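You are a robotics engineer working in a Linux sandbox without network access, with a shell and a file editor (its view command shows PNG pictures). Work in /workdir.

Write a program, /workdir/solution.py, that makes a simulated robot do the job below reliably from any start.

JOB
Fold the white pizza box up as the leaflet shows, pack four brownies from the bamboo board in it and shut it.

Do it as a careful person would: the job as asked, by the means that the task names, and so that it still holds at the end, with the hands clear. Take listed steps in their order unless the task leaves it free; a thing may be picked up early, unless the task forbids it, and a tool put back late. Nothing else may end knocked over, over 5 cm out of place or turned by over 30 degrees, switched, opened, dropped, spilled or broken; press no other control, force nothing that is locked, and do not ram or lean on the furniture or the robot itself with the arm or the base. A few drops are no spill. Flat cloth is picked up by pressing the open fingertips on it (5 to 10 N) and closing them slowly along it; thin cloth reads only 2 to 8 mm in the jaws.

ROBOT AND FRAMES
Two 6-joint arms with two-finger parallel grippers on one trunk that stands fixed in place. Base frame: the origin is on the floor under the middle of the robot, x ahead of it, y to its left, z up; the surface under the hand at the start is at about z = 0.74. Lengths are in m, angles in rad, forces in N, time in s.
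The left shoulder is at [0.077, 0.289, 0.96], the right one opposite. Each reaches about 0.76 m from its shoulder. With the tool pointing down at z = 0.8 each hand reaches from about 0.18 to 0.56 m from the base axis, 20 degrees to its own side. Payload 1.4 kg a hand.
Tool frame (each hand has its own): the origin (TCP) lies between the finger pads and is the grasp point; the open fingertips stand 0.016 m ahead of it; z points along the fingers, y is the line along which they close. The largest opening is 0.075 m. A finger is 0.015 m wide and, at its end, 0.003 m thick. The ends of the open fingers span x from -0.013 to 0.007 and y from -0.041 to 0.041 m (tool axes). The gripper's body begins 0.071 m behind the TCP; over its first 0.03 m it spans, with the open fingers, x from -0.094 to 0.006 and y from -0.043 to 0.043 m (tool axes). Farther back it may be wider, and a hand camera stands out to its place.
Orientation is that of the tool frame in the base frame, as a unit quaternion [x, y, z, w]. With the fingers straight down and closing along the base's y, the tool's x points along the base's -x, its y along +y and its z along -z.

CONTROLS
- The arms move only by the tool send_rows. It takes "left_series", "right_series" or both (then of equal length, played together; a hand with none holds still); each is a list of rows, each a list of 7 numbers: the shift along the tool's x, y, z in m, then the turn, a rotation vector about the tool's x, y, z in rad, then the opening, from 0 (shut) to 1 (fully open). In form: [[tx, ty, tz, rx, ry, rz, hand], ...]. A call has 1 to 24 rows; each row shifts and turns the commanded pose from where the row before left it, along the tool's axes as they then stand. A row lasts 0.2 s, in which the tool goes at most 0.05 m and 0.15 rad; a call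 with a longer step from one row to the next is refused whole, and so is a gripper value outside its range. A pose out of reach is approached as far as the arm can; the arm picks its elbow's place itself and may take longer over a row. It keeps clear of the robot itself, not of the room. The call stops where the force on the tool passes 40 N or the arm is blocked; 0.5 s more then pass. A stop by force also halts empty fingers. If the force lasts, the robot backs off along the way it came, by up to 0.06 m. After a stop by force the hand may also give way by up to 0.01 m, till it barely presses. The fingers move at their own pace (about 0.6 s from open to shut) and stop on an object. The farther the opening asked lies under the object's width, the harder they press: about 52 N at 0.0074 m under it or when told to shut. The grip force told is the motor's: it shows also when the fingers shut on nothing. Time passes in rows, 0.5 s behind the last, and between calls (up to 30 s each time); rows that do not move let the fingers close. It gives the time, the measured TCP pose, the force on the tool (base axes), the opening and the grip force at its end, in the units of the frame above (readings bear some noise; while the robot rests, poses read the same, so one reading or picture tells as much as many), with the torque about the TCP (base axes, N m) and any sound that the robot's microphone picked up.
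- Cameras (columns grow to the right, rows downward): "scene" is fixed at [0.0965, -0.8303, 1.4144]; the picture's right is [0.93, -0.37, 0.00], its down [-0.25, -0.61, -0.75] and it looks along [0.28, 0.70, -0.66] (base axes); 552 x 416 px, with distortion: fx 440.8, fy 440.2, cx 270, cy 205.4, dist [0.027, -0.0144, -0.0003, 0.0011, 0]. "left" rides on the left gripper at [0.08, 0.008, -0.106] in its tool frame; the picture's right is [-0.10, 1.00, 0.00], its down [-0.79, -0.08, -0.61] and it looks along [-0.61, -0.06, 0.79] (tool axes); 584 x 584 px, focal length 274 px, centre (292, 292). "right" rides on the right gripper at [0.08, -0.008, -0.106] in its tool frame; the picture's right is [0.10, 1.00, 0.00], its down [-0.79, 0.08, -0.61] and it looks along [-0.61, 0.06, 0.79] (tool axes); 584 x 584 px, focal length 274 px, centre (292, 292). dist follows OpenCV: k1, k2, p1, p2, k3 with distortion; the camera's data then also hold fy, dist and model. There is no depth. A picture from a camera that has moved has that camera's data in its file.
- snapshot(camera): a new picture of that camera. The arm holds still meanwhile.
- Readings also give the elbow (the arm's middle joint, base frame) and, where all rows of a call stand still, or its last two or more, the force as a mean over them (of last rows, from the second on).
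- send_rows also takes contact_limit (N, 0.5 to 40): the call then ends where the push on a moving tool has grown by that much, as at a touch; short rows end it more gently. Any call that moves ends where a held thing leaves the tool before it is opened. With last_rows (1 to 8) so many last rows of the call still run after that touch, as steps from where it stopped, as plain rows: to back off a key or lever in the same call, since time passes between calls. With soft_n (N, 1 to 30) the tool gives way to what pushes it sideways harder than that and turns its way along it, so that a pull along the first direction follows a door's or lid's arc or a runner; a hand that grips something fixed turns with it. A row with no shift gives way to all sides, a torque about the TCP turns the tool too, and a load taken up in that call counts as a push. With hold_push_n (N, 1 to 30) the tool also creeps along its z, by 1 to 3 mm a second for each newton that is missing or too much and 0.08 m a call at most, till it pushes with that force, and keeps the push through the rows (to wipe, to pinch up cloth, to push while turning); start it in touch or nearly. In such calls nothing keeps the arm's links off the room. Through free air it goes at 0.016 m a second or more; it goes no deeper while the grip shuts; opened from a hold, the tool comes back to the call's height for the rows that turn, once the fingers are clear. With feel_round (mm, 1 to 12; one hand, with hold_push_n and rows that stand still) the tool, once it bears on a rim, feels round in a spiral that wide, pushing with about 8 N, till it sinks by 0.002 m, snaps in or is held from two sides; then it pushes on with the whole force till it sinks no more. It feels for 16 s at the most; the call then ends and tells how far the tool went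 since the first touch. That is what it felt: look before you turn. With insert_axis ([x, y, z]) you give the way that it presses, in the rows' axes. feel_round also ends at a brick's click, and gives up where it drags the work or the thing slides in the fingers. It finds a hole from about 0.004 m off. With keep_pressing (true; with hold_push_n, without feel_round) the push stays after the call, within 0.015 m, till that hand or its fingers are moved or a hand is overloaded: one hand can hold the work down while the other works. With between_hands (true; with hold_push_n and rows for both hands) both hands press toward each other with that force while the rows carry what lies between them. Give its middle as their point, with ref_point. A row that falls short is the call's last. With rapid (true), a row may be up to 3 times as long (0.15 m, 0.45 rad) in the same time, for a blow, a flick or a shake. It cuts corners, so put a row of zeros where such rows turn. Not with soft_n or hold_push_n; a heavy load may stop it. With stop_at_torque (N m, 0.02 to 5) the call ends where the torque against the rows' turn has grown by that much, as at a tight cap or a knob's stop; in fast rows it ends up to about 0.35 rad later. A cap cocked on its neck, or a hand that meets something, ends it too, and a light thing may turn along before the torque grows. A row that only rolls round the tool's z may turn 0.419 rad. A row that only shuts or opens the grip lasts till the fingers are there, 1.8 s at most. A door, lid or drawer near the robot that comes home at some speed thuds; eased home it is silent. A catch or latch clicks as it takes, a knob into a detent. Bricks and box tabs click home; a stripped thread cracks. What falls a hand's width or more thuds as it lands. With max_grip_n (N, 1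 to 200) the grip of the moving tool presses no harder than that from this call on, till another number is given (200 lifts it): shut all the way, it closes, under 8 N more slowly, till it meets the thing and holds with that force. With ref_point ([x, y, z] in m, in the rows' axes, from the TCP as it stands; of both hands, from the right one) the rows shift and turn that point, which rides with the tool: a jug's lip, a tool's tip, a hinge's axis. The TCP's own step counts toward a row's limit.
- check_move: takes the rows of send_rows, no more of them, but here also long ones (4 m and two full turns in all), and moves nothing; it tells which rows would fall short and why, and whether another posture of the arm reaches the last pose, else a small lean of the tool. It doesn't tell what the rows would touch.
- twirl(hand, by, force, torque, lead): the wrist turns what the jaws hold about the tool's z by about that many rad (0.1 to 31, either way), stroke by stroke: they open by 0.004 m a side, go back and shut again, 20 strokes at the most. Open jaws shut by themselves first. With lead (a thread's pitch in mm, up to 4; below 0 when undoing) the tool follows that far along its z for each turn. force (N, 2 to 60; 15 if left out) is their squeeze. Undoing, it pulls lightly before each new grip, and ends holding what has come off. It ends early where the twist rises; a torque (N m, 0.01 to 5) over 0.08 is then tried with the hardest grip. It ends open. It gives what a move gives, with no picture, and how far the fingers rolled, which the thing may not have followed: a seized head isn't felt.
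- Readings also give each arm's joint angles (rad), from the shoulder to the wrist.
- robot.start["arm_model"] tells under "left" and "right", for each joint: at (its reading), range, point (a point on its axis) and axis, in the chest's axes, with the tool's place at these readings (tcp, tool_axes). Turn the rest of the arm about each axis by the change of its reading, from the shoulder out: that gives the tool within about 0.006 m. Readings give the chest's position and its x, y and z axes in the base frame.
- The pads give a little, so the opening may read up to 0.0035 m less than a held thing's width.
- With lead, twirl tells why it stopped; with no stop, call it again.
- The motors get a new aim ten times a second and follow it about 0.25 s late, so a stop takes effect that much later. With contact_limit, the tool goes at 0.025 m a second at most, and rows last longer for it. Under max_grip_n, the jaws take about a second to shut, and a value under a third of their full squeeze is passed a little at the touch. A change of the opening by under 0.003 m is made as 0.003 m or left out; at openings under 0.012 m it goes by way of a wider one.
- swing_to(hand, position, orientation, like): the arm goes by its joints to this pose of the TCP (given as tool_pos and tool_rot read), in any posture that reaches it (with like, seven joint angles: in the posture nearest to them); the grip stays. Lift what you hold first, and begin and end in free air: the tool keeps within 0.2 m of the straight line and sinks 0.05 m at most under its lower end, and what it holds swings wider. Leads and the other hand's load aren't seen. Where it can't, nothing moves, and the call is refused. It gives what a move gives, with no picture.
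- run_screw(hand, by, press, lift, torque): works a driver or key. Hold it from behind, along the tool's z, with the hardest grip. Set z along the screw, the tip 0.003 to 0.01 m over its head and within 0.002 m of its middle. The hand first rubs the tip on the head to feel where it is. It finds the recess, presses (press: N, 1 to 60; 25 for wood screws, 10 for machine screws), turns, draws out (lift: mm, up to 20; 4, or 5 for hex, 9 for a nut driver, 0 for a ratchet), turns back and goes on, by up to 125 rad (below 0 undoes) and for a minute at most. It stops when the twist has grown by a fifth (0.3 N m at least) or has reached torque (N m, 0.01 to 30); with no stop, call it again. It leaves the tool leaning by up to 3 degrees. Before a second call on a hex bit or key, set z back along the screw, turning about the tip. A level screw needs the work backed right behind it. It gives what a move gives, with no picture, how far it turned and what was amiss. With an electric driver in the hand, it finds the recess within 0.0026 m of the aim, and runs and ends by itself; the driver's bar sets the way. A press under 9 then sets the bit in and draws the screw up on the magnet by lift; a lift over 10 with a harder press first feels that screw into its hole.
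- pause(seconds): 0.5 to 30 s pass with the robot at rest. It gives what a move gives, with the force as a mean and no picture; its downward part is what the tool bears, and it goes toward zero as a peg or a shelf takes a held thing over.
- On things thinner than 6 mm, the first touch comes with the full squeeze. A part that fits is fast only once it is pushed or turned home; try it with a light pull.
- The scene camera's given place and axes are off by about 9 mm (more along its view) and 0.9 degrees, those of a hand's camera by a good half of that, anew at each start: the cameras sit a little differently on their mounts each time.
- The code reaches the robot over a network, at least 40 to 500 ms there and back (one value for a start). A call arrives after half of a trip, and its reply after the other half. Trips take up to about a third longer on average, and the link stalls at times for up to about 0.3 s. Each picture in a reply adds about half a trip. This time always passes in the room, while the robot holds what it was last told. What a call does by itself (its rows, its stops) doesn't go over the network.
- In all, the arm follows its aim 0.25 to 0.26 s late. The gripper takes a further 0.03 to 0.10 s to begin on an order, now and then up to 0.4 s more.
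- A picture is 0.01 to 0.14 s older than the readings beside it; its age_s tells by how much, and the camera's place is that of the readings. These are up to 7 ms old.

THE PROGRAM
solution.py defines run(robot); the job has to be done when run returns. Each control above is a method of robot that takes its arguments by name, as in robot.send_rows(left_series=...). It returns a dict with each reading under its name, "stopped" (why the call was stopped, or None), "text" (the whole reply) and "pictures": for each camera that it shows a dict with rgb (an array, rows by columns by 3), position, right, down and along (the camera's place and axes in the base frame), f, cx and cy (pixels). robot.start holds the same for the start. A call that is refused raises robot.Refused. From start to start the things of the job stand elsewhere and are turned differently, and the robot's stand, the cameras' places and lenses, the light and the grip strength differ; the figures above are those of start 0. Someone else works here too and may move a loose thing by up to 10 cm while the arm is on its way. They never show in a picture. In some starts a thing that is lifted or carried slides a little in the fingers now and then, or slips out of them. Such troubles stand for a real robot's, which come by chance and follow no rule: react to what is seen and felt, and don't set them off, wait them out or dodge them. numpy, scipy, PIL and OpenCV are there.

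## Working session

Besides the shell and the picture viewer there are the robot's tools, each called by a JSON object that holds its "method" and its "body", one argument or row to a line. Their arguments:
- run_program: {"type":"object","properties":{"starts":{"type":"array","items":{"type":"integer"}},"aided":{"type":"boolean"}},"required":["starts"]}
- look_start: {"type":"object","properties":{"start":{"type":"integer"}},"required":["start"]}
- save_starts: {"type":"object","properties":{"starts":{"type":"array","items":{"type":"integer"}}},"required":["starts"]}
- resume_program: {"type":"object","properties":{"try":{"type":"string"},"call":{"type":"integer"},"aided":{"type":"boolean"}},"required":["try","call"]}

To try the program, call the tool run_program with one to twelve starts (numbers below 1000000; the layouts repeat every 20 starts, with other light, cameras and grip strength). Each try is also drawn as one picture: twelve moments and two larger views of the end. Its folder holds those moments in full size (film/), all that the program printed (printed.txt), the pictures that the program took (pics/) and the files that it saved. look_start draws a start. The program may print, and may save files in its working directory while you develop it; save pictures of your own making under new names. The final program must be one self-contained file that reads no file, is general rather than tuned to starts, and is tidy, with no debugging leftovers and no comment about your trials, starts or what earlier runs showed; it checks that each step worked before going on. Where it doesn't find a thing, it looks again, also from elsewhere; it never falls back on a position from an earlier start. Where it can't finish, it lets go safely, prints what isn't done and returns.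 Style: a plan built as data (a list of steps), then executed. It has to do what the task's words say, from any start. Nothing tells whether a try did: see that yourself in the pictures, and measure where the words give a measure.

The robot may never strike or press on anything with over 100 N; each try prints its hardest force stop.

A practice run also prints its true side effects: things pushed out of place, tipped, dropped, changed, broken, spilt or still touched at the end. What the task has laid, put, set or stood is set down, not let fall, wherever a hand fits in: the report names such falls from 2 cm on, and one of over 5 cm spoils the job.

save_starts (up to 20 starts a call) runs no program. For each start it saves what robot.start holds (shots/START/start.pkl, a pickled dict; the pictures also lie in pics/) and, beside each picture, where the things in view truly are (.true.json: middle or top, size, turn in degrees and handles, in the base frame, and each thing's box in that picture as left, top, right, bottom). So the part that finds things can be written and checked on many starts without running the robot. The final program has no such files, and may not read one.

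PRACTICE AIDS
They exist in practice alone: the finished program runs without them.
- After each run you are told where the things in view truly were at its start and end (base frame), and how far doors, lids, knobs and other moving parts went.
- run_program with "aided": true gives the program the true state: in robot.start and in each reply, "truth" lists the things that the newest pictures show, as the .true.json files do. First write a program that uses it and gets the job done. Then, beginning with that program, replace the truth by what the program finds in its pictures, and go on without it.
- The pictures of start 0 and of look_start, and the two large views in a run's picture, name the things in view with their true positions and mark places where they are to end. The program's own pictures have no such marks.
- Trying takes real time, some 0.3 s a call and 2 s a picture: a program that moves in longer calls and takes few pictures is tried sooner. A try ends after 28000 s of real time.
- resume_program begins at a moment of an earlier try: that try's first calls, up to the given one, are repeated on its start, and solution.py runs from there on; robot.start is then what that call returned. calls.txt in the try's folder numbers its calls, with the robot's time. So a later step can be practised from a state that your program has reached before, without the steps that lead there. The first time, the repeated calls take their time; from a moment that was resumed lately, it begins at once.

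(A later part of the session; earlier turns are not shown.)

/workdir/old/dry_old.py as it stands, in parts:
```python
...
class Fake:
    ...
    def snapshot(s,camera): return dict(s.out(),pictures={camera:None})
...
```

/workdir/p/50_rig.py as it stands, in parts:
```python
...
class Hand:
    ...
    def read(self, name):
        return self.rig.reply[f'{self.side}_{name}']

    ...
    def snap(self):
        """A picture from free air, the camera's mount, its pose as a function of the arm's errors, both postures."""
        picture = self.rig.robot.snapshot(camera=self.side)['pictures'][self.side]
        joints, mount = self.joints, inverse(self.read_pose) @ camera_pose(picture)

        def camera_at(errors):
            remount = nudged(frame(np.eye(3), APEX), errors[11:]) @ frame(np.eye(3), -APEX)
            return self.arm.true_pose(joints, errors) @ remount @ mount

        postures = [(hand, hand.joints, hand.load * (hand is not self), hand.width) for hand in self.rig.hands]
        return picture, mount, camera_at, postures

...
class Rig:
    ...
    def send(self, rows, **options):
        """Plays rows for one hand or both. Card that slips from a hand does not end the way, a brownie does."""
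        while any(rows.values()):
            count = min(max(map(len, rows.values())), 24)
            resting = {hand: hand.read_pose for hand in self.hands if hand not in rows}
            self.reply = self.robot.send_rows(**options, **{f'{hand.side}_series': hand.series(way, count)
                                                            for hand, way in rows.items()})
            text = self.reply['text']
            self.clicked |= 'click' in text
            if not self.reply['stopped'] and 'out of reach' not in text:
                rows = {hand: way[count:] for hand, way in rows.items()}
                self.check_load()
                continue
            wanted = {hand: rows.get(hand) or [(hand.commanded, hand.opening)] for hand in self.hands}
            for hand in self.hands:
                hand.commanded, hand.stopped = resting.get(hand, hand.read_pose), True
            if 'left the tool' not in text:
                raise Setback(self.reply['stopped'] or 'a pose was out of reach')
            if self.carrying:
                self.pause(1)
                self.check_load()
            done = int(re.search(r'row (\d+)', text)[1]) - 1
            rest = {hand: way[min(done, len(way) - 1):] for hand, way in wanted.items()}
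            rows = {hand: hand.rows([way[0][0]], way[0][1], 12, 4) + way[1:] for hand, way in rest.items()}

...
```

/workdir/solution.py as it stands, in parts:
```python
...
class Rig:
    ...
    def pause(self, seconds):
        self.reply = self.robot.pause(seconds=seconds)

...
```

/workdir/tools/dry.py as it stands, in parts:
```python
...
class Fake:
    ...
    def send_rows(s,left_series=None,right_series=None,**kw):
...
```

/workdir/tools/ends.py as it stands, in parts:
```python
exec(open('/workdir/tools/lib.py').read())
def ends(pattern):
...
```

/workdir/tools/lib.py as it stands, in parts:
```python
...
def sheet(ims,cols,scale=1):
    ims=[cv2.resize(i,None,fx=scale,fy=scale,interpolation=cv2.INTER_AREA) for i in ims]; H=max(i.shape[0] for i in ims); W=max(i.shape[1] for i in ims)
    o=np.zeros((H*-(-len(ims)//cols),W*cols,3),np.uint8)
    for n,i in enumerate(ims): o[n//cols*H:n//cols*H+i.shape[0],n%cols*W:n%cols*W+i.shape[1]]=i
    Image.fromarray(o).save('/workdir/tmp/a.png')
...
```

View /workdir/tmp/a.png

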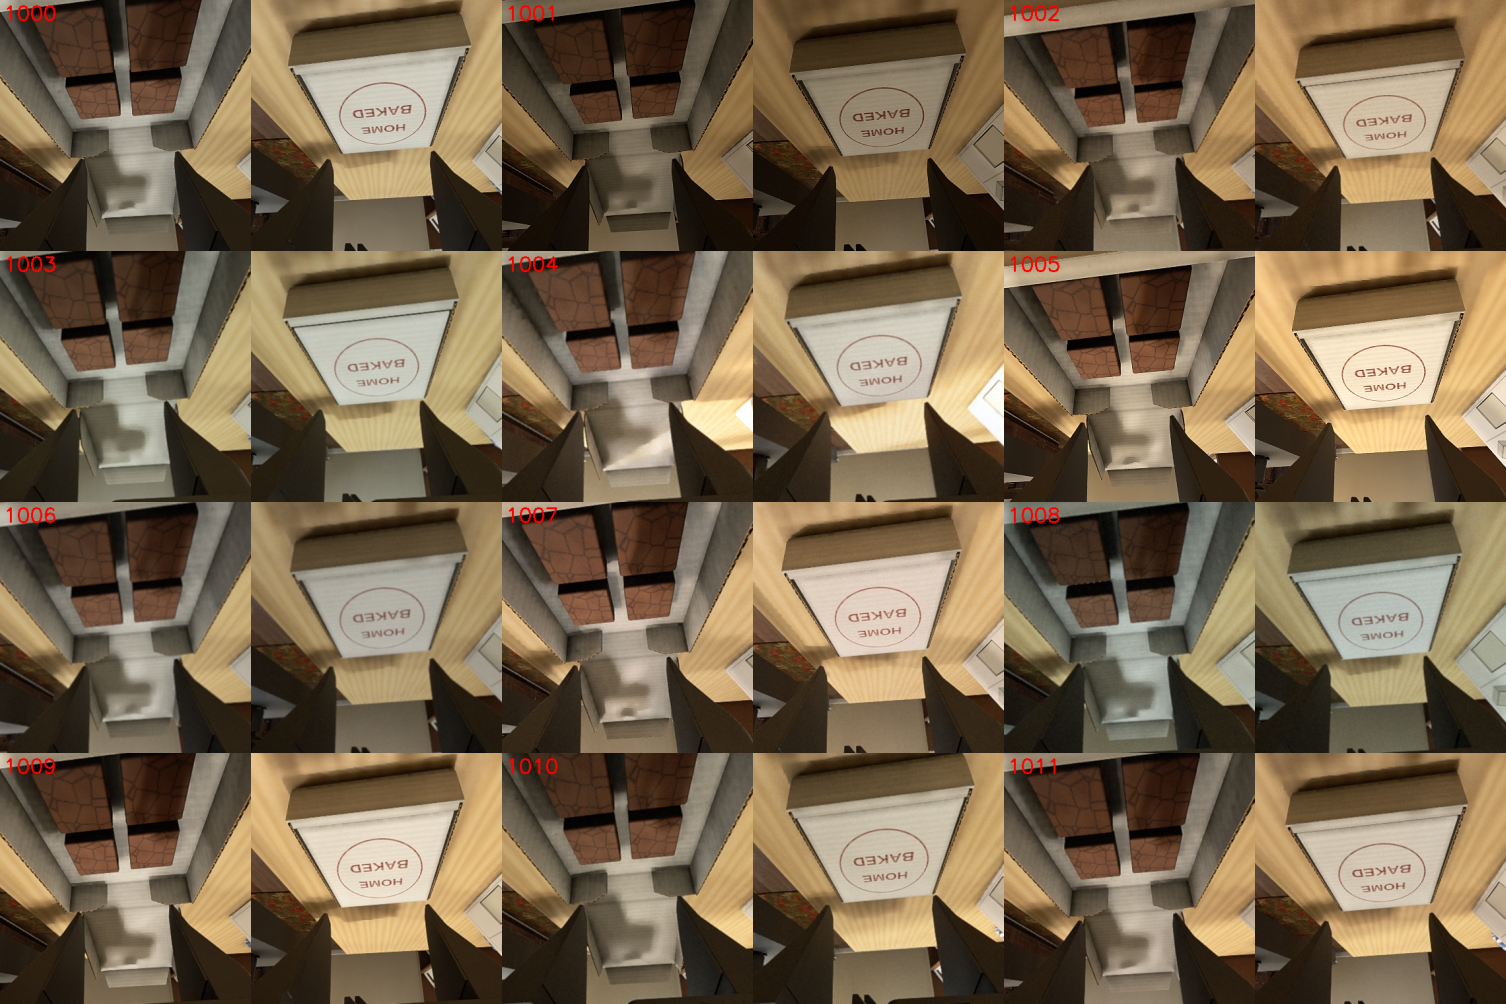

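```bash
cd /workdir; sed -n 612,668p runs/077_start1001/calls.txt | tr '\n' ';' | sed 's/send_rows/r/g; s/ s / /g'; echo; ls runs/077_start1001/pics | grep png | tail -48 | head -26 | tr '\n' ' '; echo; cat runs/077_start1001/pics/683_left.json | head -c 900; echo;  sed -n 625,770p runs/077_start1010/calls.txt | tr '\n' ';' | sed 's/send_rows/r/g; s/ s / /g; s/snapshot/S/g'; echo; ls runs/077_start1010/pics | grep png | tail -70 | tr '\n' ' '
```

```text
612 1102.2 r;613 1103.4 r;614 1104.2 r;615 1105.2 r;616 1106.0 r;617 1107.0 pause;618 1108.1 r;619 1111.1 r;620 1112.3 r;621 1113.7 r;622 1114.7 r;623 1116.3 r;624 1117.1 swing_to;625 1118.2 r;626 1118.2 snapshot;627 1118.7 snapshot;628 1119.6 r;629 1119.7 snapshot;630 1120.1 snapshot;631 1122.0 r;632 1122.1 snapshot;633 1123.4 r;634 1123.5 snapshot;635 1124.5 r;636 1125.8 r;637 1126.8 r;638 1127.8 r;639 1128.9 pause;640 1130.5 r;641 1131.3 r;642 1132.3 r;643 1134.1 r;644 1134.9 swing_to;645 1138.1 r;646 1138.9 swing_to;647 1139.8 r;648 1143.0 r;649 1143.0 snapshot;650 1150.6 r;651 1153.8 r;652 1153.9 snapshot;653 1154.4 snapshot;654 1156.3 r;655 1156.4 snapshot;656 1157.5 r;657 1157.6 snapshot;658 1158.6 r;659 1159.8 r;660 1160.9 r;661 1161.9 r;662 1162.7 r;663 1163.8 pause;664 1164.8 r;665 1167.8 r;666 1169.1 r;667 1170.5 r;668 1171.3 r;
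583_right.png 595_right.png 597_right.png 599_right.png 608_right.png 610_right.png 620_right.png 622_right.png 631_right.png 633_right.png 642_right.png 645_left.png 661_right.png 663_left.png 664_left.png 666_left.png 668_left.png 683_left.png 684_left.png 686_left.png 687_left.png 689_left.png 692_left.png 707_left.png 710_left.png 711_left.png 
{"position": [0.3913, 0.001, 0.9091], "right": [0.998, -0.0517, 0.0383], "down": [-0.0533, -0.3321, 0.9418], "along": [-0.036, -0.9418, -0.3342], "f": 273.7, "cx": 292.0, "cy": 292.0, "age_s": 0.048}
625 1196.7 r;626 1198.2 r;627 1201.0 r;628 1201.2 S;629 1206.4 r;630 1206.6 S;631 1207.3 S;632 1209.3 r;633 1209.5 S;634 1211.0 r;635 1211.3 S;636 1212.5 r;637 1213.9 r;638 1215.0 r;639 1216.1 r;640 1217.0 r;641 1218.3 pause;642 1219.5 r;643 1222.9 r;644 1224.2 r;645 1225.8 r;646 1226.7 r;647 1228.4 r;648 1229.3 swing_to;649 1230.5 r;650 1230.8 S;651 1231.4 S;652 1232.8 r;653 1233.0 S;654 1234.3 r;655 1235.2 r;656 1236.6 r;657 1237.5 r;658 1239.3 r;659 1240.3 r;660 1241.5 pause;661 1242.7 r;662 1243.8 r;663 1244.8 r;664 1246.3 r;665 1247.5 r;666 1249.2 r;667 1250.1 swing_to;668 1251.3 r;669 1251.5 S;670 1252.2 S;671 1253.5 r;672 1253.7 S;673 1254.9 r;674 1256.3 r;675 1257.4 r;676 1258.6 r;677 1259.5 r;678 1260.7 pause;679 1261.9 r;680 1263.1 r;681 1264.0 r;682 1265.0 r;683 1265.9 r;684 1267.4 r;685 1268.6 r;686 1270.3 r;687 1271.7 r;688 1272.6 r;689 1273.7 r;690 1275.7 r;691 1276.6 swing_to;692 1280.0 r;693 1280.9 swing_to;694 1281.9 r;695 1285.2 r;696 1285.5 S;697 1293.2 r;698 1296.5 r;699 1296.8 S;700 1297.4 S;701 1298.5 r;702 1298.7 S;703 1299.3 S;704 1301.4 r;705 1301.6 S;706 1303.2 r;707 1303.4 S;708 1304.7 r;709 1306.1 r;710 1307.3 r;711 1308.5 r;712 1309.5 r;713 1310.7 pause;714 1311.8 r;715 1315.1 r;716 1316.5 r;717 1318.0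 r;718 1319.4 r;719 1321.1 r;720 1322.1 swing_to;721 1323.2 r;722 1323.5 S;723 1324.1 S;724 1325.2 r;725 1325.4 S;726 1326.1 S;727 1328.2 r;728 1328.4 S;729 1329.9 r;730 1330.1 S;731 1331.6 r;732 1331.8 S;733 1333.1 r;734 1334.4 r;735 1335.5 r;736 1336.7 r;737 1337.7 r;738 1338.9 pause;739 1340.0 r;740 1343.6 r;741 1344.9 r;742 1346.4 r;743 1347.4 r;744 1349.1 r;745 1350.1 swing_to;746 1351.3 r;747 1351.5 S;748 1352.2 S;749 1353.3 r;750 1353.5 S;751 1354.2 S;752 1356.3 r;753 1356.5 S;754 1358.0 r;755 1358.3 S;756 1359.8 r;757 1360.0 S;758 1361.2 r;759 1362.6 r;760 1363.7 r;761 1364.9 r;762 1366.2 pause;763 1367.3 r;764 1371.1 r;765 1372.4 r;766 1374.0 r;767 1374.9 r;768 1376.6 r;769 1377.8 r;770 1378.0 S;
483_left.png 487_left.png 494_left.png 497_right.png 499_right.png 509_right.png 511_right.png 521_right.png 523_right.png 533_right.png 535_right.png 549_right.png 551_right.png 563_right.png 565_right.png 568_right.png 579_right.png 581_right.png 590_right.png 592_right.png 606_right.png 608_right.png 620_right.png 632_right.png 635_right.png 637_right.png 646_right.png 648_right.png 658_right.png 660_right.png 670_right.png 673_left.png 688_right.png 690_left.png 691_left.png 693_left.png 695_left.png 711_left.png 712_left.png 714_left.png 730_left.png 731_left.png 733_left.png 758_left.png 761_left.png 762_left.png 764_left.png 765_left.png 767_left.png 769_left.png 784_left.png 785_left.png 787_left.png 788_left.png 790_left.png 792_left.png 794_left.png 810_left.png 811_left.png 813_left.png 814_left.png 816_left.png 818_left.png 820_left.png 833_left.png 834_left.png 837_right.png 839_left.png 856_left.png 879_left.png 
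```

```bash
cd /workdir; cat > tools/cs.py <<'E'
exec(open('/workdir/tools/lib.py').read())
ims=[]
for a in sys.argv[1:]:
    d,ns=a.split(':')
    for n in ns.split(','):
        f=glob.glob(f'runs/*{d}/pics/{n}_*.png')[-1]; im=A(Image.open(f).convert('RGB'))[:480].copy(); cv2.putText(im,f'{d}:{n}',(5,30),0,1,(255,0,0),2); ims.append(im)
sheet(ims,4,0.62)
E
python3 tools/cs.py 1001:683,686,687,689,692,707,710,711 1010:693,695,711,714,730,733,758,761
```

```text
(no output)
```

View /workdir/tmp/a.png

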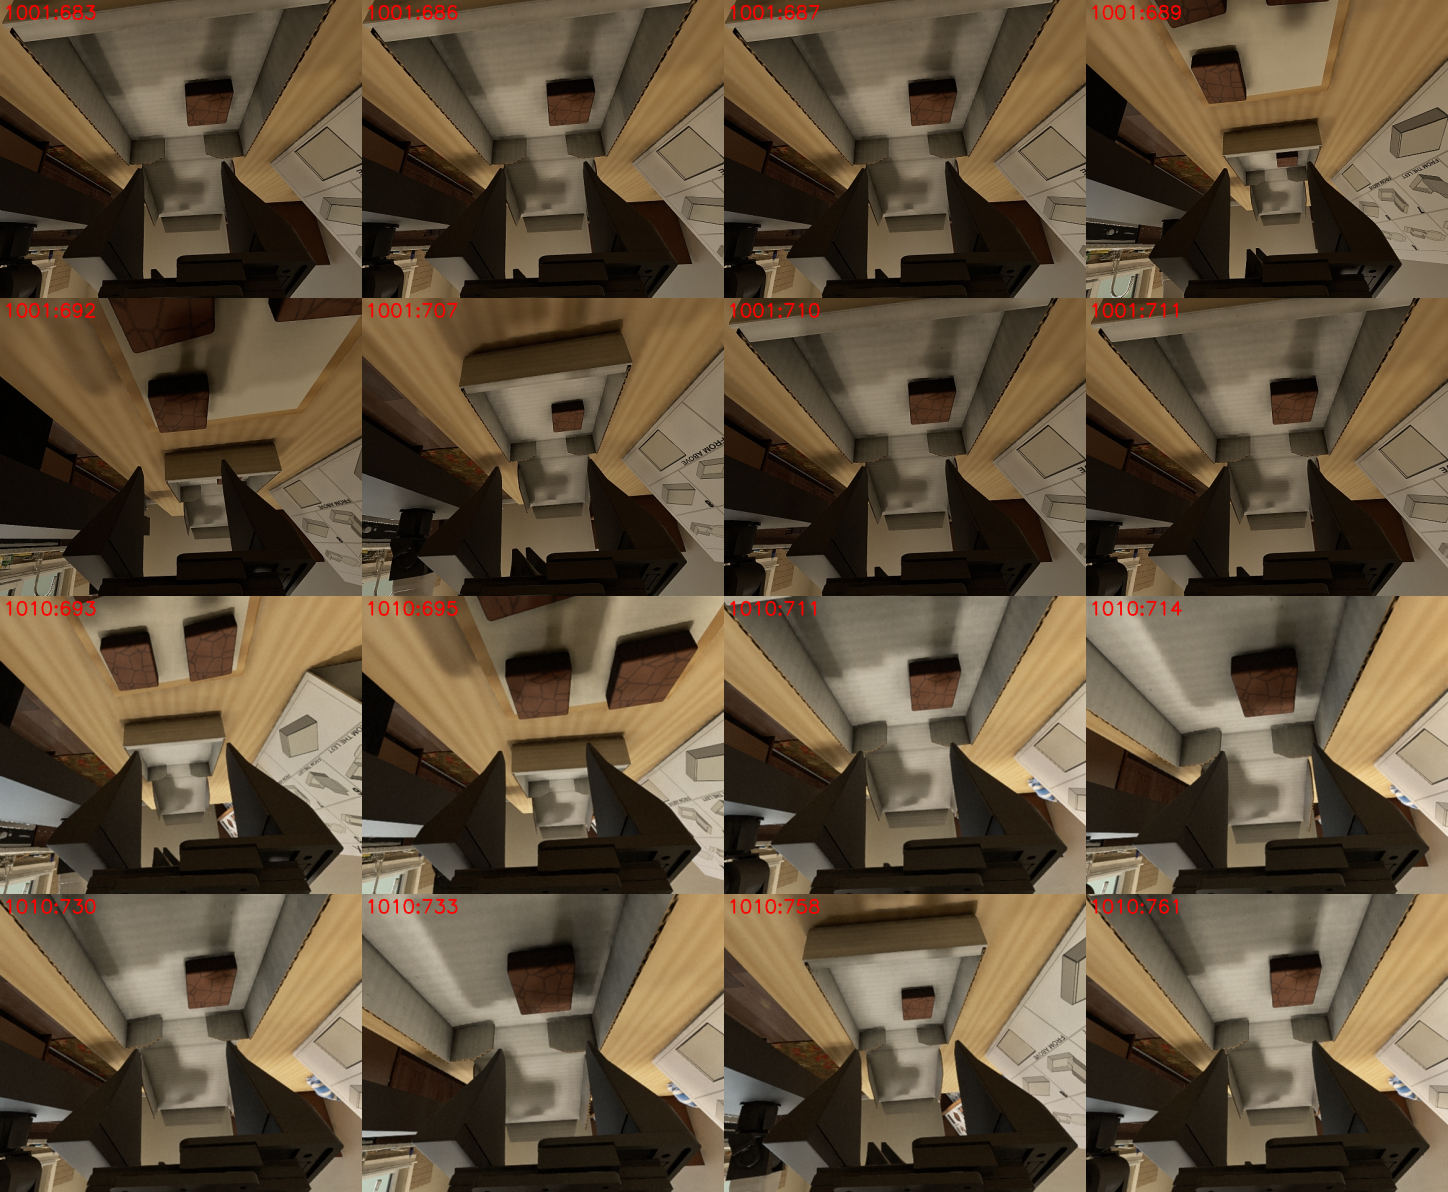

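```bash
cd /workdir; ./lg 076_start216 "== pack" | grep -B7 -A6 PRINT | head -30; for d in runs/076_*; do echo -n "$d: "; grep -E "grip:pick_up|set_down" $d/log.txt | grep -oE "w[0-9]+ g[0-9]+" | tr '\n' ' ' | sed 's/ g/\//g; s/w//g' | cut -c1-220; echo; done; for f in $(grep -l "^G " runs/07*/log.txt); do echo $f; grep "^G " $f | cut -c3- | tr '\n' ';' | cut -c1-900; echo; grep -i "broken" $(dirname $f)/printed.txt; done
```

```text
== pack 1 @689 t1318
691 look L 118/128 s3 d(2,1,0) rim~80/75 in~100/104
698 pick_up L(45,213,18) e(1,0,-23) F(-1,0,0) w62 g0
699 grip:pick_up L(45,213,17) e(1,0,-24) F(-2,1,1) w54 g0
700 grip:pick_up L(45,212,18) e(1,0,-23) F(-1,0,2) w43 g4
PRINT Could not pack: the brownie is not between the fingers.
704 grip:let_go L(47,212,22) e(1,0,-1) F(0,-1,0) w58 g0
705 let_go L(46,239,104) e(1,27,81) F(-3,0,0) w58 g0
711 look L 149/185 s0 d(-3,-1,0) rim~80/75 in~100/104 Nw~90/94 | bk=29
714 look L 117/128 s3 d(3,2,0) rim~80/75 in~100/104
721 pick_up L(47,212,18) e(1,1,-23) F(0,0,1) w62 g0
722 grip:pick_up L(47,212,18) e(1,1,-23) F(-1,0,2) w54 g0
runs/076_start216: 54/0 43/4 54/0 44/2 44/2 44/2 44/2 52/0 52/0 54/0 46/3 46/3 46/2 46/2 54/0 54/0 54/0 44/4 44/3 44/4 44/4 52/0 52/0 54/0 46/0 45/3 45/2 45/2 53/0 53/0 

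runs/076_start219: 
runs/076_start224: 54/0 46/3 46/3 46/3 46/2 54/0 54/0 54/0 46/2 46/2 46/2 46/2 54/0 54/0 54/0 45/3 45/3 45/3 45/4 53/0 53/0 54/0 46/3 46/2 46/3 46/2 54/0 54/0 

runs/076_start227: 54/0 44/4 44/4 44/4 44/4 52/0 52/0 54/0 45/3 45/2 45/2 45/2 53/0 53/0 54/0 46/2 46/2 46/2 46/2 54/0 54/0 54/0 44/3 44/3 44/3 44/3 52/0 52/0 

runs/076_start228: 54/0 45/4 45/3 45/4 45/4 53/0 53/0 54/0 44/4 44/4 44/4 44/4 52/0 52/0 54/0 44/4 44/4 44/4 44/4 52/0 52/0 54/0 46/2 46/3 46/1 46/2 54/0 54/0 

runs/076_start231: 54/0 44/3 44/4 44/4 44/4 52/0 52/0 54/0 45/1 45/1 45/1 45/1 54/0 54/0 54/0 46/1 45/2 45/2 45/3 53/0 53/0 54/0 46/2 46/2 46/2 46/2 54/0 54/0 

runs/076_start245: 54/0 45/3 45/4 45/3 45/3 53/0 53/0 54/0 44/4 44/3 44/4 44/3 52/0 52/0 54/0 46/2 46/3 46/2 46/2 54/0 54/0 54/0 44/3 44/3 44/4 44/4 53/0 53/0 

runs/076_start249: 54/0 45/1 45/1 45/2 45/2 53/0 53/0 54/0 46/2 46/2 46/2 46/3 54/0 54/0 54/0 44/3 44/2 44/3 44/3 52/0 52/0 53/0 46/2 46/2 46/2 46/1 54/0 54/0 

runs/073_start200/log.txt
46 200 z18 52.2/0.1 49.3/1.7 45.8/2.7 45.8/2.4 | 45.8/2.6 45.8/2.0 45.8/3.2;46 200 z18 51.8/0.0 49.0/1.0 46.5/2.4 46.5/2.3 | 46.5/2.2 46.5/2.0 46.5/2.4;45 200 z18 51.4/0.1 46.9/2.1 43.0/6.2 45.1/0.0 | 45.1/1.2 45.1/1.2 45.1/1.5;45 200 z17 51.1/0.2 47.9/0.2 44.8/3.6 44.8/2.9 | 44.8/2.8 44.8/3.7 44.8/3.3;44.5 3 z16 51.8/0.0 44.1/9.5 44.4/1.1 | 44.4/1.0 44.4/1.8 44.4/1.8;44.5 3 z18 51.4/0.0 45.5/2.8 45.1/3.2 | 45.1/2.9 45.1/3.3 45.5/2.9;

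runs/073_start207/log.txt
46 200 z17 52.0/0.0 49.3/0.8 45.0/3.3 45.0/3.8 | 44.7/3.8 45.0/3.4 45.0/3.7;46 200 z19 51.7/0.0 49.3/1.3 45.0/3.3 45.0/3.7 | 45.0/3.5 45.0/3.1 45.0/3.5;45 200 z18 51.0/0.1 48.3/0.3 44.0/4.4 44.0/4.6 | 44.0/4.4 44.0/4.8 44.0/4.8;45 200 z17 51.0/0.0 48.3/0.6 44.2/4.5 44.2/4.3 | 44.2/4.4 44.2/4.9 44.2/4.4;44.5 3 z18 53.2/0.1 44.7/3.6 44.5/2.6 | 44.5/2.5 44.5/3.0 44.5/3.0;44.5 3 z18 50.5/0.0 44.7/4.1 44.5/3.4 | 44.5/3.9 44.5/3.7 44.5/3.7;

runs/073_start208/log.txt
46 200 z18 51.8/0.1 49.0/0.5 44.6/2.9 44.6/3.2 | 44.6/2.5 44.6/3.2 44.6/3.4;46 200 z18 52.6/0.0 49.0/0.7 45.4/1.9 45.4/2.9 | 45.4/2.6 45.4/2.5 45.4/2.7;45 200 z18 51.1/0.1 46.8/1.1 44.6/3.3 44.6/3.3 | 44.6/3.5 44.6/3.1 44.3/2.9;45 200 z18 51.5/0.1 47.2/1.4 43.9/3.6 43.9/4.2 | 43.9/4.0 43.9/4.1 43.9/3.6;44.5 3 z17 51.8/0.1 45.4/1.7 45.4/2.1 | 45.4/2.2 45.4/2.6 45.7/2.5;44.5 3 z18 52.6/0.0 45.4/2.8 45.4/2.8 | 45.4/2.8 45.4/2.6 45.4/2.8;

runs/074_start207/log.txt
46 46.5/2.1 46.5/2.0 46.5/2.4 46.5/2.4;46 45.0/3.6 45.0/3.6 45.0/2.5 45.0/3.6;45.5 45.0/3.5 45.0/2.7 45.0/3.7 45.0/3.7;45.5 45.5/2.8 45.5/2.7 45.5/2.6 45.5/2.9;46 46.0/3.2 46.0/2.3 46.0/2.7 46.0/2.1;46 44.7/3.3 44.7/3.1 44.7/3.3 44.7/3.9;45.5 44.7/3.9 44.7/3.4 44.7/4.0 44.7/3.6;45.5 44.5/3.5 44.5/4.5 44.5/3.8 44.5/3.6;46 46.0/2.5 46.0/2.2 46.0/3.1 46.0/2.8;46 46.5/2.2 46.0/2.4 45.7/1.6 46.0/1.8;45.5 45.0/3.9 45.0/3.9 45.0/3.4 45.0/3.7;45.5 44.5/2.6 44.5/2.5 44.5/2.3 44.5/2.7;46 45.0/3.6 45.0/2.9 45.0/2.9 45.0/3.4;46 46.5/16.2 46.0/1.4 46.0/1.1 46.0/1.0;45.5 45.5/3.2 45.5/3.2 45.5/2.7 45.5/2.8;45.5 44.2/3.0 44.2/2.9 44.2/3.0 44.2/2.8;46 45.5/3.3 45.2/2.9 45.2/3.3 45.2/3.4;46 45.0/1.9 45.0/1.9 45.0/2.2 45.0/2.5;45.5 45.7/2.5 45.7/2.8 45.7/2.2 45.7/2.9;45.5 44.5/3.4 44.5/2.7 44.5/3.1 44.5/3.0;

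runs/074_start208/log.txt
46 44.6/3.3 44.6/3.3 44.6/3.1 44.6/3.0;46 46.1/2.1 46.1/2.0 46.1/2.2 46.1/2.2;45.5 45.4/2.4 45.4/2.2 45.4/2.7 45.4/2.2;45.5 46.1/2.4 46.1/2.4 46.1/2.4 46.1/2.9;46 46.4/3.0 46.4/2.8 46.1/1.7 46.4/3.1;46 45.4/2.2 45.4/1.8 45.4/2.1 45.7/2.0;45.5 45.0/2.9 45.0/2.6 45.0/3.1 45.0/2.9;45.5 43.9/3.8 43.9/3.1 43.9/3.8 43.9/3.4;46 46.4/2.1 46.4/1.6 46.4/1.8 46.4/2.6;46 45.4/2.9 45.4/2.2 45.4/2.7 45.4/2.7;45.5 45.7/2.4 45.7/1.9 45.7/2.3 45.7/3.0;45.5 43.9/3.7 43.9/4.1 43.9/3.6 43.9/4.3;46 44.6/2.7 44.6/3.9 44.6/3.2 44.6/3.2;46 46.1/2.0 46.1/2.6 46.1/2.0 46.1/1.8;45.5 44.6/3.0 44.6/3.4 44.6/3.5 44.6/3.1;45.5 45.0/2.3 45.0/2.3 45.0/2.5 45.0/2.5;46 45.4/2.7 45.4/2.7 45.4/3.0 45.4/2.4;46 44.6/3.0 44.6/3.0 44.6/3.0 44.6/3.3;45.5 43.9/3.5 43.9/3.7 43.9/3.4 43.9/3.9;45.5 44.3/3.9 44.3/2.7 44.3/3.2 44.3/3.5;
```

```bash
cd /workdir; cat > tools/probe.py <<'E'
def run(robot):
    def g(w,lim=200,n=1): return robot.send_rows(left_series=[[0]*6+[w/75]]*n,max_grip_n=lim)
    rd=lambda r:f"{r['left_width']*1000:.1f}/{r['left_grip_force']:.1f}"
    out=['start '+rd(robot.start)+' '+rd(robot.pause(seconds=0.5))+' '+rd(robot.pause(seconds=0.5))]
    for i in range(N):
        z=g(54); a=g(T); b=robot.pause(seconds=0.5)
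        out.append(f"{z['left_width']*1000:.1f} {a['time']-z['time']:.1f}s {rd(a)} {rd(b)}")
    open('log.txt','w').write('\n'.join(out)+'\n')
E
(cat tools/probe.py; echo "N,T=0,45.5") > solution.py
```

```text
(no output)
```

{"method": "resume_program", "body": {
  "try": "077_start1001",
  "call": 638,
  "aided": true
}}

```text
start 1001: the program ran to its end; ended at 1130 s after 2 calls; force stops 0; side effects: brownie broken; brownie is still touched; picture: runs/078_start1001/film.png
truly, at the start (base frame, m): white pizza box middle [0.383, -0.185, 0.741], turned -172.0 degrees; brownie middle [0.425, 0.077, 0.762], turned -86.0 degrees; white pizza box inside top [0.383, -0.187, 0.743], turned -172.0 degrees; brownie middle [0.338, 0.162, 0.762], turned -84.0 degrees; brownie middle [0.423, 0.163, 0.762], turned -93.0 degrees; brownie middle [0.339, 0.077, 0.762], turned -91.0 degrees; bamboo board middle [0.381, 0.12, 0.746], turned -88.0 degrees; white pizza box right front ear middle [0.257, -0.085, 0.741], turned to -0.0 degrees (shut 90.0, open 0.0); white pizza box inner wall middle [0.359, -0.017, 0.741], turned to 0.0 degrees (shut 90.0, open 0.0); white pizza box right side middle [0.274, -0.201, 0.741], turned to 0.0 degrees (shut 90.0, open 0.0); white pizza box front wall middle [0.367, -0.071, 0.741], turned to -0.0 degrees (shut 90.0, open 0.0); white pizza box wall top middle [0.363, -0.043, 0.741], turned to -0.0 degrees (shut 90.0, open 0.0); white pizza box left front ear middle [0.476, -0.053, 0.741], turned to -0.0 degrees (shut 90.0, open 0.0); white pizza box right back ear middle [0.29, -0.315, 0.741], turned to 0.0 degrees (shut 90.0, open 0.0); white pizza box left side middle [0.493, -0.169, 0.741], turned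 to 0.0 degrees (shut 90.0, open 0.0); white pizza box back wall middle [0.4, -0.3, 0.741], turned to -0.0 degrees (shut 90.0, open 0.0)
truly, at the end (base frame, m): white pizza box middle [0.388, -0.137, 0.741], turned -179.0 degrees; brownie middle [0.42, -0.155, 0.753], turned -89.0 degrees; white pizza box inside top [0.388, -0.139, 0.743], turned -179.0 degrees; brownie middle [0.391, 0.069, 0.758], turned -91.0 degrees; brownie middle [0.423, 0.163, 0.762], turned -93.0 degrees; brownie middle [0.338, 0.161, 0.762], turned -84.0 degrees; bamboo board middle [0.381, 0.12, 0.746], turned -88.0 degrees; white pizza box right front ear middle [0.329, -0.05, 0.766], turned to 89.6 degrees (shut 90.0, open 0.0); white pizza box front wall middle [0.387, -0.045, 0.766], turned to 89.5 degrees (shut 90.0, open 0.0); white pizza box wall top middle [0.387, -0.049, 0.79], turned to 80.2 degrees (shut 90.0, open 0.0); white pizza box inner wall middle [0.387, -0.052, 0.767], turned to 98.8 degrees (shut 90.0, open 0.0); white pizza box right lid wing middle [0.308, -0.345, 0.819], turned to 85.8 degrees (shut 90.0, open 0.0); white pizza box left front ear middle [0.445, -0.048, 0.766], turned to 89.6 degrees (shut 90.0, open 0.0); white pizza box lid flap middle [0.393, -0.426, 0.859], turned to 66.5 degrees (shut 90.0, open 0.0); white pizza box lid middle [0.391, -0.349, 0.801], turned to -0.8 degrees (shut 90.0, open 0.0); white pizza box right side middle [0.301, -0.138, 0.766], turned to 88.7 degrees (shut 90.0, open 0.0)
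truly, parts that move: white pizza box right front ear turns from 90 (shut) to 0 (open) degrees: -0 at the start, -0 to 172 on the way, 89.6 at the end; white pizza box inner wall turns from 90 (shut) to 0 (open) degrees: 0 at the start, 0 to 123.2 on the way, 98.8 at the end; white pizza box right side turns from 90 (shut) to 0 (open) degrees: 0 at the start, 0 to 103.5 on the way, 88.7 at the end; white pizza box front wall turns from 90 (shut) to 0 (open) degrees: -0 at the start, -1 to 108.3 on the way, 89.5 at the end; white pizza box wall top turns from 90 (shut) to 0 (open) degrees: -0 at the start, -0 to 83.9 on the way, 80.2 at the end; white pizza box left front ear turns from 90 (shut) to 0 (open) degrees: -0 at the start, -1.1 to 172 on the way, 89.6 at the end; white pizza box right back ear turns from 90 (shut) to 0 (open) degrees: 0 at the start, 0 to 172 on the way, 90.7 at the end; white pizza box left side turns from 90 (shut) to 0 (open) degrees: 0 at the start, 0 to 104.3 on the way, 88.7 at the end
```

```bash
cd /workdir; cat runs/078_start1001/log.txt; cat runs/078_start1001/calls.txt | tail -4; cp old/clean_077.py solution.py
```

```text
start 45.9/0.0 45.9/0.1 45.9/0.1
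637 1126.8 s send_rows
638 1127.8 s send_rows
639 1128.8 s pause
640 1130.0 s pause
```

```bash
cd /workdir; sed -n '/^def pick_up/,/^def set_down/p' old/p_ctx10/90_pack.py | tail -12; cat > solution.py <<'E'
import numpy as np
def run(robot):
    s=[1]
    def g(w,lim=200,move=False):
        s[0]*=-1
        return robot.send_rows(left_series=[[0,0,0.0012*s[0]*move,0,0,0,w/75]],max_grip_n=lim)
    w=lambda r:f"{r['left_width']*1000:.1f}"
    g(62); robot.send_rows(left_series=[[0,0,-0.03,0,0,0,62/75]]*3)
    out=[]
    for a,b,lim,move in ((54,45.5,200,True),(54,45.5,200,False),(54,45.5,3,True)):
        o=[]
        for i in range(45):
            z=g(a); r=g(b,lim,move); p=robot.pause(seconds=0.5)
            o.append(f"{r['time']-z['time']:.2f}:{w(r)}"+(f">{w(p)}" if w(p)!=w(r) else ''))
        out.append(f'{a} {b} {lim} {move}: '+' '.join(o)); open('log.txt','w').write('\n'.join(out)+'\n')
    out.append(str([k for k in robot.snapshot(camera='left')])); out.append(r['text']); open('log.txt','w').write('\n'.join(out)+'\n')
E
```

```text
        if np.linalg.norm(before[:2, 3] - brownie[:2, 3]) < 20:
            break
    hand.settle(brownie[:3, :3] @ CARRY, apply(brownie, (0, -3, 29)), tolerance=2, opening=62, stride=20)
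    hand.shift(-24 * UP, stride=10)
    hand.grip(0, 3)
    hand.rig.pause(1)
    if not SIDE - 12 < hand.width < SIDE + 5:
        raise Setback('the brownie is not between the fingers')
    return brownie


def set_down(hand, brownie, slot):
```

{"method": "resume_program", "body": {
  "try": "077_start1001",
  "call": 638
}}

```text
start 1001: the program ran to its end; ended at 1555 s after 408 calls; force stops 0; side effects: brownie broken; picture: runs/079_start1001/film.png
truly, at the start (base frame, m): white pizza box middle [0.383, -0.185, 0.741], turned -172.0 degrees; brownie middle [0.425, 0.077, 0.762], turned -86.0 degrees; white pizza box inside top [0.383, -0.187, 0.743], turned -172.0 degrees; brownie middle [0.338, 0.162, 0.762], turned -84.0 degrees; brownie middle [0.423, 0.163, 0.762], turned -93.0 degrees; brownie middle [0.339, 0.077, 0.762], turned -91.0 degrees; bamboo board middle [0.381, 0.12, 0.746], turned -88.0 degrees; white pizza box right front ear middle [0.257, -0.085, 0.741], turned to -0.0 degrees (shut 90.0, open 0.0); white pizza box inner wall middle [0.359, -0.017, 0.741], turned to 0.0 degrees (shut 90.0, open 0.0); white pizza box right side middle [0.274, -0.201, 0.741], turned to 0.0 degrees (shut 90.0, open 0.0); white pizza box front wall middle [0.367, -0.071, 0.741], turned to -0.0 degrees (shut 90.0, open 0.0); white pizza box wall top middle [0.363, -0.043, 0.741], turned to -0.0 degrees (shut 90.0, open 0.0); white pizza box left front ear middle [0.476, -0.053, 0.741], turned to -0.0 degrees (shut 90.0, open 0.0); white pizza box right back ear middle [0.29, -0.315, 0.741], turned to 0.0 degrees (shut 90.0, open 0.0); white pizza box left side middle [0.493, -0.169, 0.741], turned to 0.0 degrees (shut 90.0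, open 0.0); white pizza box back wall middle [0.4, -0.3, 0.741], turned to -0.0 degrees (shut 90.0, open 0.0)
truly, at the end (base frame, m): white pizza box middle [0.388, -0.137, 0.741], turned -179.0 degrees; brownie middle [0.42, -0.155, 0.753], turned -89.0 degrees; white pizza box inside top [0.388, -0.139, 0.743], turned -179.0 degrees; brownie middle [0.395, 0.068, 0.76], turned -91.0 degrees; brownie middle [0.423, 0.163, 0.762], turned -93.0 degrees; brownie middle [0.338, 0.161, 0.762], turned -84.0 degrees; white pizza box right lid wing middle [0.308, -0.345, 0.819], turned to 85.8 degrees (shut 90.0, open 0.0); white pizza box lid flap middle [0.393, -0.426, 0.859], turned to 66.5 degrees (shut 90.0, open 0.0); white pizza box lid middle [0.391, -0.349, 0.801], turned to -0.8 degrees (shut 90.0, open 0.0); bamboo board middle [0.381, 0.12, 0.746], turned -88.0 degrees; white pizza box left lid wing middle [0.475, -0.343, 0.819], turned to 85.9 degrees (shut 90.0, open 0.0); white pizza box right back ear middle [0.33, -0.226, 0.766], turned to 90.7 degrees (shut 90.0, open 0.0); white pizza box back wall middle [0.39, -0.25, 0.752], turned to 26.9 degrees (shut 90.0, open 0.0); white pizza box wall top middle [0.387, -0.049, 0.79], turned to 80.2 degrees (shut 90.0, open 0.0); white pizza box left back ear middle [0.45, -0.225, 0.766], turned to 89.1 degrees (shut 90.0, open 0.0); white pizza box front wall middle [0.387, -0.045, 0.766], turned to 89.5 degrees (shut 90.0, open 0.0)
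truly, parts that move: white pizza box right front ear turns from 90 (shut) to 0 (open) degrees: -0 at the start, -0 to -0 on the way, -0 at the end; white pizza box inner wall turns from 90 (shut) to 0 (open) degrees: 0 at the start, 0 to 98.8 on the way, 98.8 at the end; white pizza box right side turns from 90 (shut) to 0 (open) degrees: 0 at the start, 0 to 88.7 on the way, 88.7 at the end; white pizza box front wall turns from 90 (shut) to 0 (open) degrees: -0 at the start, -0 to 89.5 on the way, 89.5 at the end; white pizza box wall top turns from 90 (shut) to 0 (open) degrees: -0 at the start, -0 to 80.2 on the way, 80.2 at the end; white pizza box left front ear turns from 90 (shut) to 0 (open) degrees: -0 at the start, -0 to -0 on the way, -0 at the end; white pizza box right back ear turns from 90 (shut) to 0 (open) degrees: 0 at the start, 0 to 90.7 on the way, 90.7 at the end; white pizza box left side turns from 90 (shut) to 0 (open) degrees: 0 at the start, 0 to 0 on the way, 0 at the end
```

```bash
cd /workdir; cat runs/079_start1001/log.txt | cut -c1-900; cp old/clean_077.py solution.py
```

```text
54 45.5 200 True: 1.30:45.9 1.40:45.9 0.80:45.9 1.30:45.9 1.30:45.9 0.80:45.9 1.30:45.9 1.30:45.9 1.30:45.9 1.30:45.9 1.30:45.9 1.30:45.9 0.80:45.9 0.80:45.9 0.80:45.9 0.80:45.9 1.30:45.9 1.40:45.9 0.80:45.9 0.80:45.9 1.40:45.9 0.80:45.9 0.80:45.9 0.80:45.9 1.30:45.9 1.30:45.9 0.80:45.9 0.80:45.9 0.80:45.9 0.80:45.9 1.30:45.9 1.30:45.9 1.40:45.9 1.30:45.9 0.80:45.9 0.80:45.9 0.80:45.9 1.40:45.9 1.40:45.9 0.80:45.9 0.80:45.9 1.30:45.9 1.30:45.9 1.40:45.9 1.40:45.9
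54 45.5 200 False: 1.00:45.9 0.80:45.9 1.00:45.9 1.00:45.9 1.00:45.9 0.80:45.9 1.00:45.9 1.00:45.9 1.00:45.9 1.00:45.9 1.00:45.9 1.00:45.9 1.00:45.9 1.00:45.9 0.80:45.9 0.80:45.9 1.00:45.9 1.00:45.9 1.00:45.9 0.80:45.9 1.00:45.9 1.20:45.9 1.00:45.9 1.10:45.9 1.00:45.9 1.00:45.9 1.00:45.9 1.00:45.9 1.00:45.9 1.00:45.9 1.00:45.9 0.80:45.9 0.80:45.9 0.80:45.9 1.00:45.9 0.90:45.9 1.10:45.9 0.80:45.9 1.00:45.9 1.10:45.9 0.80:45.9 0.80:45.9 1.00:45.9 0.90:45.9 0.80:45.9
54 45.5 3 True: 1.30:43.8 0.80:43.8 1.30:45.0 0.80:43.8 0.80:43.8 1.30:45.0 0.80:43.8 1.30:43.8 1.30:43.8 0.80:43.8 1.40:43.8 0.80:43.8 1.30:43.8 1.40:43.8 1.40:43.8 1.30:43.8 1.30:43.8 1.30:43.8 1.30:43.8 1.30:43.8 1.30:45.0 1.30:43.8 0.80:45.0 1.40:43.8 1.40:45.0 1.40:43.8 0.80:43.8 1.30:43.8 0.80:43.8 1.30:43.8 0.80:43.8 1.30:43.8 1.30:45.0 1.30:45.0 1.30:43.8 1.40:45.0 1.30:44.0 0.80:44.0 1.40:44.0 0.80:44.0 0.90:44.0 0.80:45.0 1.30:44.0 1.40:45.1 1.40:44.2
['stopped', 'text', 'taken', 'pictures']
time: 1553.8
left_tool_pos: [0.3409, 0.1849, 0.9397]
left_tool_rot: [0.682, 0.676, -0.202, 0.194]
left_ft_force: [0.2, 0.4, -1.0]
left_torque: [0.0, -0.03, 0.01]
left_width: 0.0442
left_grip_force: 0.0
left_joint angles: [0.218, 0.049, 0.0, 1.948, 1.023, 1.016, -1.328]
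left_elbow: [0.0919, 0.2929, 1.224]
right_tool_pos: [0.2994, -0.3603, 0.9693]
right_tool_rot: [-0.086, 0.996, 0.0, -0.001]
right_ft_force: [-0.1, 0.1, -0.7]
right_torque: [-0.02, -0.01, -0.03]
right_width: 0.0749
right_grip_force: 0.1
right_joint angles: [-0.183, 0.061, 0.0, 1.805, 1.278, 1.571, -0.358]
right_elbow: [0.0948, -0.3072, 1.2241]
left joints allow a turn about the tool's z of: [0.698, -3.665]
chest position: [-0.0002, -0.0, 0.96]
chest axes: [[1.0, 0.0, 0.0], [0.0, 1.0, 0.0], [0.0, 0.0, 1.0]]
```

```bash
cd /workdir; python3 tools/cs.py 077_start1001:689,692,713,715; ls runs/077_start1002/pics | grep png | tail -48 | tr '\n' ' '; grep -n "pause" runs/077_start1002/calls.txt | tr '\n' ';'
```

```text
689_right.png 699_right.png 701_right.png 712_right.png 714_right.png 725_right.png 727_right.png 739_right.png 741_right.png 755_right.png 758_left.png 774_right.png 776_left.png 777_left.png 779_left.png 781_left.png 794_left.png 795_left.png 797_left.png 798_left.png 800_left.png 802_left.png 823_left.png 826_left.png 827_left.png 829_left.png 831_left.png 847_left.png 848_left.png 850_left.png 851_left.png 853_left.png 855_left.png 857_left.png 873_left.png 874_left.png 876_left.png 877_left.png 879_left.png 881_left.png 883_left.png 897_left.png 898_left.png 901_right.png 903_left.png 920_left.png 943_left.png 945_right.png 724:724 1366.5 s pause;746:746 1392.0 s pause;748:748 1395.6 s pause;750:750 1400.8 s pause;774:774 1439.0 s pause;800:800 1468.6 s pause;825:825 1497.7 s pause;
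```

View /workdir/tmp/a.png

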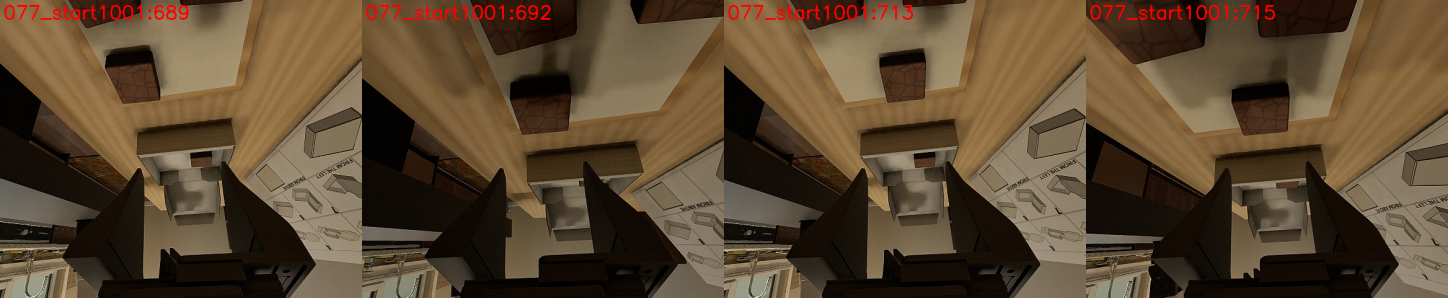

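```bash
cd /workdir; sed -n 8,12p p/40_vision.py; sed -n 49,72p p/40_vision.py; sed -n 738,765p runs/077_start1002/calls.txt | tr '\n' ';' | sed 's/send_rows/r/g; s/ s / /g; s/snapshot/S/g'; echo; awk '$2>640 && $2<860' runs/077_start1006/calls.txt | tr '\n' ';' | sed 's/send_rows/r/g; s/ s / /g; s/snapshot/S/g' | cut -c1-1000; echo; ./lg 076_start228 "== lock_front" | grep -B5 -A3 PRINT | head -14; grep -hE "press_bac" runs/076_*/log.txt | grep -oE "F\([^)]*\)" | tr '\n' ' '; echo;  grep -hE "seat_tabs R" runs/076_*/log.txt | grep -oE ",[2-4][0-9]\) w" | tr -d ',) w' | tr '\n' ' '; python3 tools/cs.py 077_start1002:802,823,829,831
```

```text
def sample(image, pixels):
    pixels = pixels.astype(np.float32)
    return cv2.remap(image, pixels[..., 0], pixels[..., 1], cv2.INTER_LINEAR, borderMode=cv2.BORDER_REPLICATE)


class View:
    """A hand camera's picture, with the robot masked out. Spheres are given in the camera's frame."""

    def __init__(self, picture, spheres):
        self.rgb = cv2.GaussianBlur(picture['rgb'].astype(np.float32), (0, 0), 0.7)
        self.focal, self.centre = picture['f'], vec(picture['cx'], picture['cy']) - 0.5
        self.shade = np.log(self.rgb[..., 2] + 12)
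        self.size = np.array(self.shade.shape[::-1])
        rays = self.rays(np.stack(np.meshgrid(*[np.arange(1.5, n, 4) for n in self.size]), -1))
        spheres = spheres[np.linalg.norm(spheres[:, :3], axis=1) > spheres[:, 3] + 5]
        covered = (rays @ spheres[:, :3].T > np.sqrt((spheres[:, :3] ** 2).sum(1) - spheres[:, 3] ** 2)).any(-1)
        covered = cv2.resize(cv2.dilate(covered.astype(np.uint8), np.ones((3, 3))), tuple(self.size.tolist()))
        self.clear = np.pad(1 - covered[4:-4, 4:-4], 4).astype(np.float32)
        self.contrast, self.maps = None, {}

    def rays(self, pixels):
        rays = np.concatenate([(pixels - self.centre) / self.focal, np.ones_like(pixels[..., :1])], -1)
        return rays / np.linalg.norm(rays, axis=-1, keepdims=True)

    def pixels(self, points):
        """Where points of the camera's frame show; those behind it fall far outside."""
        depth = points[..., 2:]
        return np.where(depth > 20, self.focal * points[..., :2] / np.maximum(depth, 20) + self.centre, -1e4)

738 1383.2 S;739 1384.7 r;740 1385.0 S;741 1386.2 r;742 1387.2 r;743 1388.5 r;744 1389.7 r;745 1390.8 r;746 1392.0 pause;747 1393.8 r;748 1395.6 pause;749 1399.1 r;750 1400.8 pause;751 1402.2 r;752 1403.1 r;753 1404.3 r;754 1406.3 r;755 1407.2 swing_to;756 1410.6 r;757 1411.5 swing_to;758 1412.5 r;759 1415.8 r;760 1416.1 S;761 1423.5 r;762 1426.9 r;763 1427.3 S;764 1427.9 S;765 1430.0 r;
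353 641.7 r;354 645.5 r;355 647.3 r;356 648.1 r;357 648.2 S;358 651.0 r;359 656.4 r;360 657.6 r;361 659.6 r;362 660.5 r;363 660.5 S;364 662.2 r;365 664.4 r;366 667.8 r;367 668.6 r;368 669.8 r;369 672.6 r;370 673.7 r;371 676.9 r;372 677.0 S;373 679.3 r;374 681.2 r;375 682.0 r;376 683.6 r;377 684.4 r;378 688.2 r;379 688.3 S;380 690.5 r;381 695.3 r;382 698.0 r;383 698.8 r;384 699.8 r;385 701.4 r;386 704.6 r;387 704.7 S;388 707.4 r;389 712.1 r;390 714.9 r;391 716.5 r;392 718.3 r;393 720.1 r;394 722.2 r;395 723.5 r;396 724.7 r;397 725.5 r;398 729.5 r;399 730.3 r;400 731.3 r;401 734.2 r;402 734.3 S;403 735.7 r;404 736.5 r;405 738.8 r;406 740.6 r;407 743.2 r;408 744.4 r;409 745.4 r;410 746.6 r;411 747.4 r;412 748.6 r;413 750.4 r;414 751.2 swing_to;415 753.2 r;416 754.5 r;417 755.3 r;418 756.5 r;419 758.3 r;420 759.1 swing_to;421 762.2 r;422 763.0 swing_to;423 766.3 r;424 766.4 S;425 795.7 r;426 796.8 r;427 800.0 r;428 800.1 S;429 802.3 r;430 804.9 r;431 805.7 r;432 807.2 r;433 808.1 r;434 811

458 seat_tabs R(67,87,55) e(1,1,2) r(1,0,0) F(1,2,23) w0 g4 | rim=43 in=90
459 seat_tabs R(65,86,55) e(-1,0,2) F(0,1,26) w0 g4 | rim=45 in=88
460 seat_tabs R(67,87,55) e(1,2,2) r(1,0,-1) F(2,2,30) w0 g4 | rim=46 in=87
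 ! row 2 (left hand): the force on the tool passed its limit at 41 N (the readings are from after the stop)
461 seat_tabs L(-24,85,51) e(6,-3,37) r(-1,-2,-2) F(-2,1,16) w12 g6 | Ff=92 Nf=92 fr=90 rim=45 in=90
PRINT Could not lock_front: row 2 (left hand): the force on the tool passed its limit at 41 N (the readings are from after the sto
464 grip:let_go L(-24,81,51) e(0,-4,-4) r(-1,0,0) F(-1,-2,6) w22 g1 | F=83 N=83 Ff=91 Nf=91 fr=88 rim=39 in=73
 ! the left forearm leant on something, up to 7 N
465 let_go L(-53,101,123) e(-29,16,67) r(3,3,0) F(0,2,-4) w22 g0 | F=82 N=82 rim=37 in=70
F(-1,0,4) F(2,0,13) F(7,-1,32) F(2,0,31) F(-3,1,4) F(1,1,14) F(6,0,31) F(0,1,32) F(-1,1,4) F(3,0,14) F(7,-2,34) F(3,0,34) F(-2,1,4) F(1,-1,14) F(5,0,32) F(4,0,31) F(-1,-1,3) F(2,-1,14) F(4,0,32) F(4,0,32) F(1,-1,2) F(1,0,14) F(4,0,32) F(4,1,31) F(-1,1,3) F(1,1,15) F(4,0,32) F(0,1,32) F(0,0,3) F(0,0,11) F(6,0,32) F(0,0,31) F(0,0,3) F(1,-1,16) F(5,-1,32) F(3,-1,32) 
25 28 28 25 27 28 25 28 28 20 23 26 30 24 28 29 20 23 28 28 21 24 28 27 24 27 27 
```

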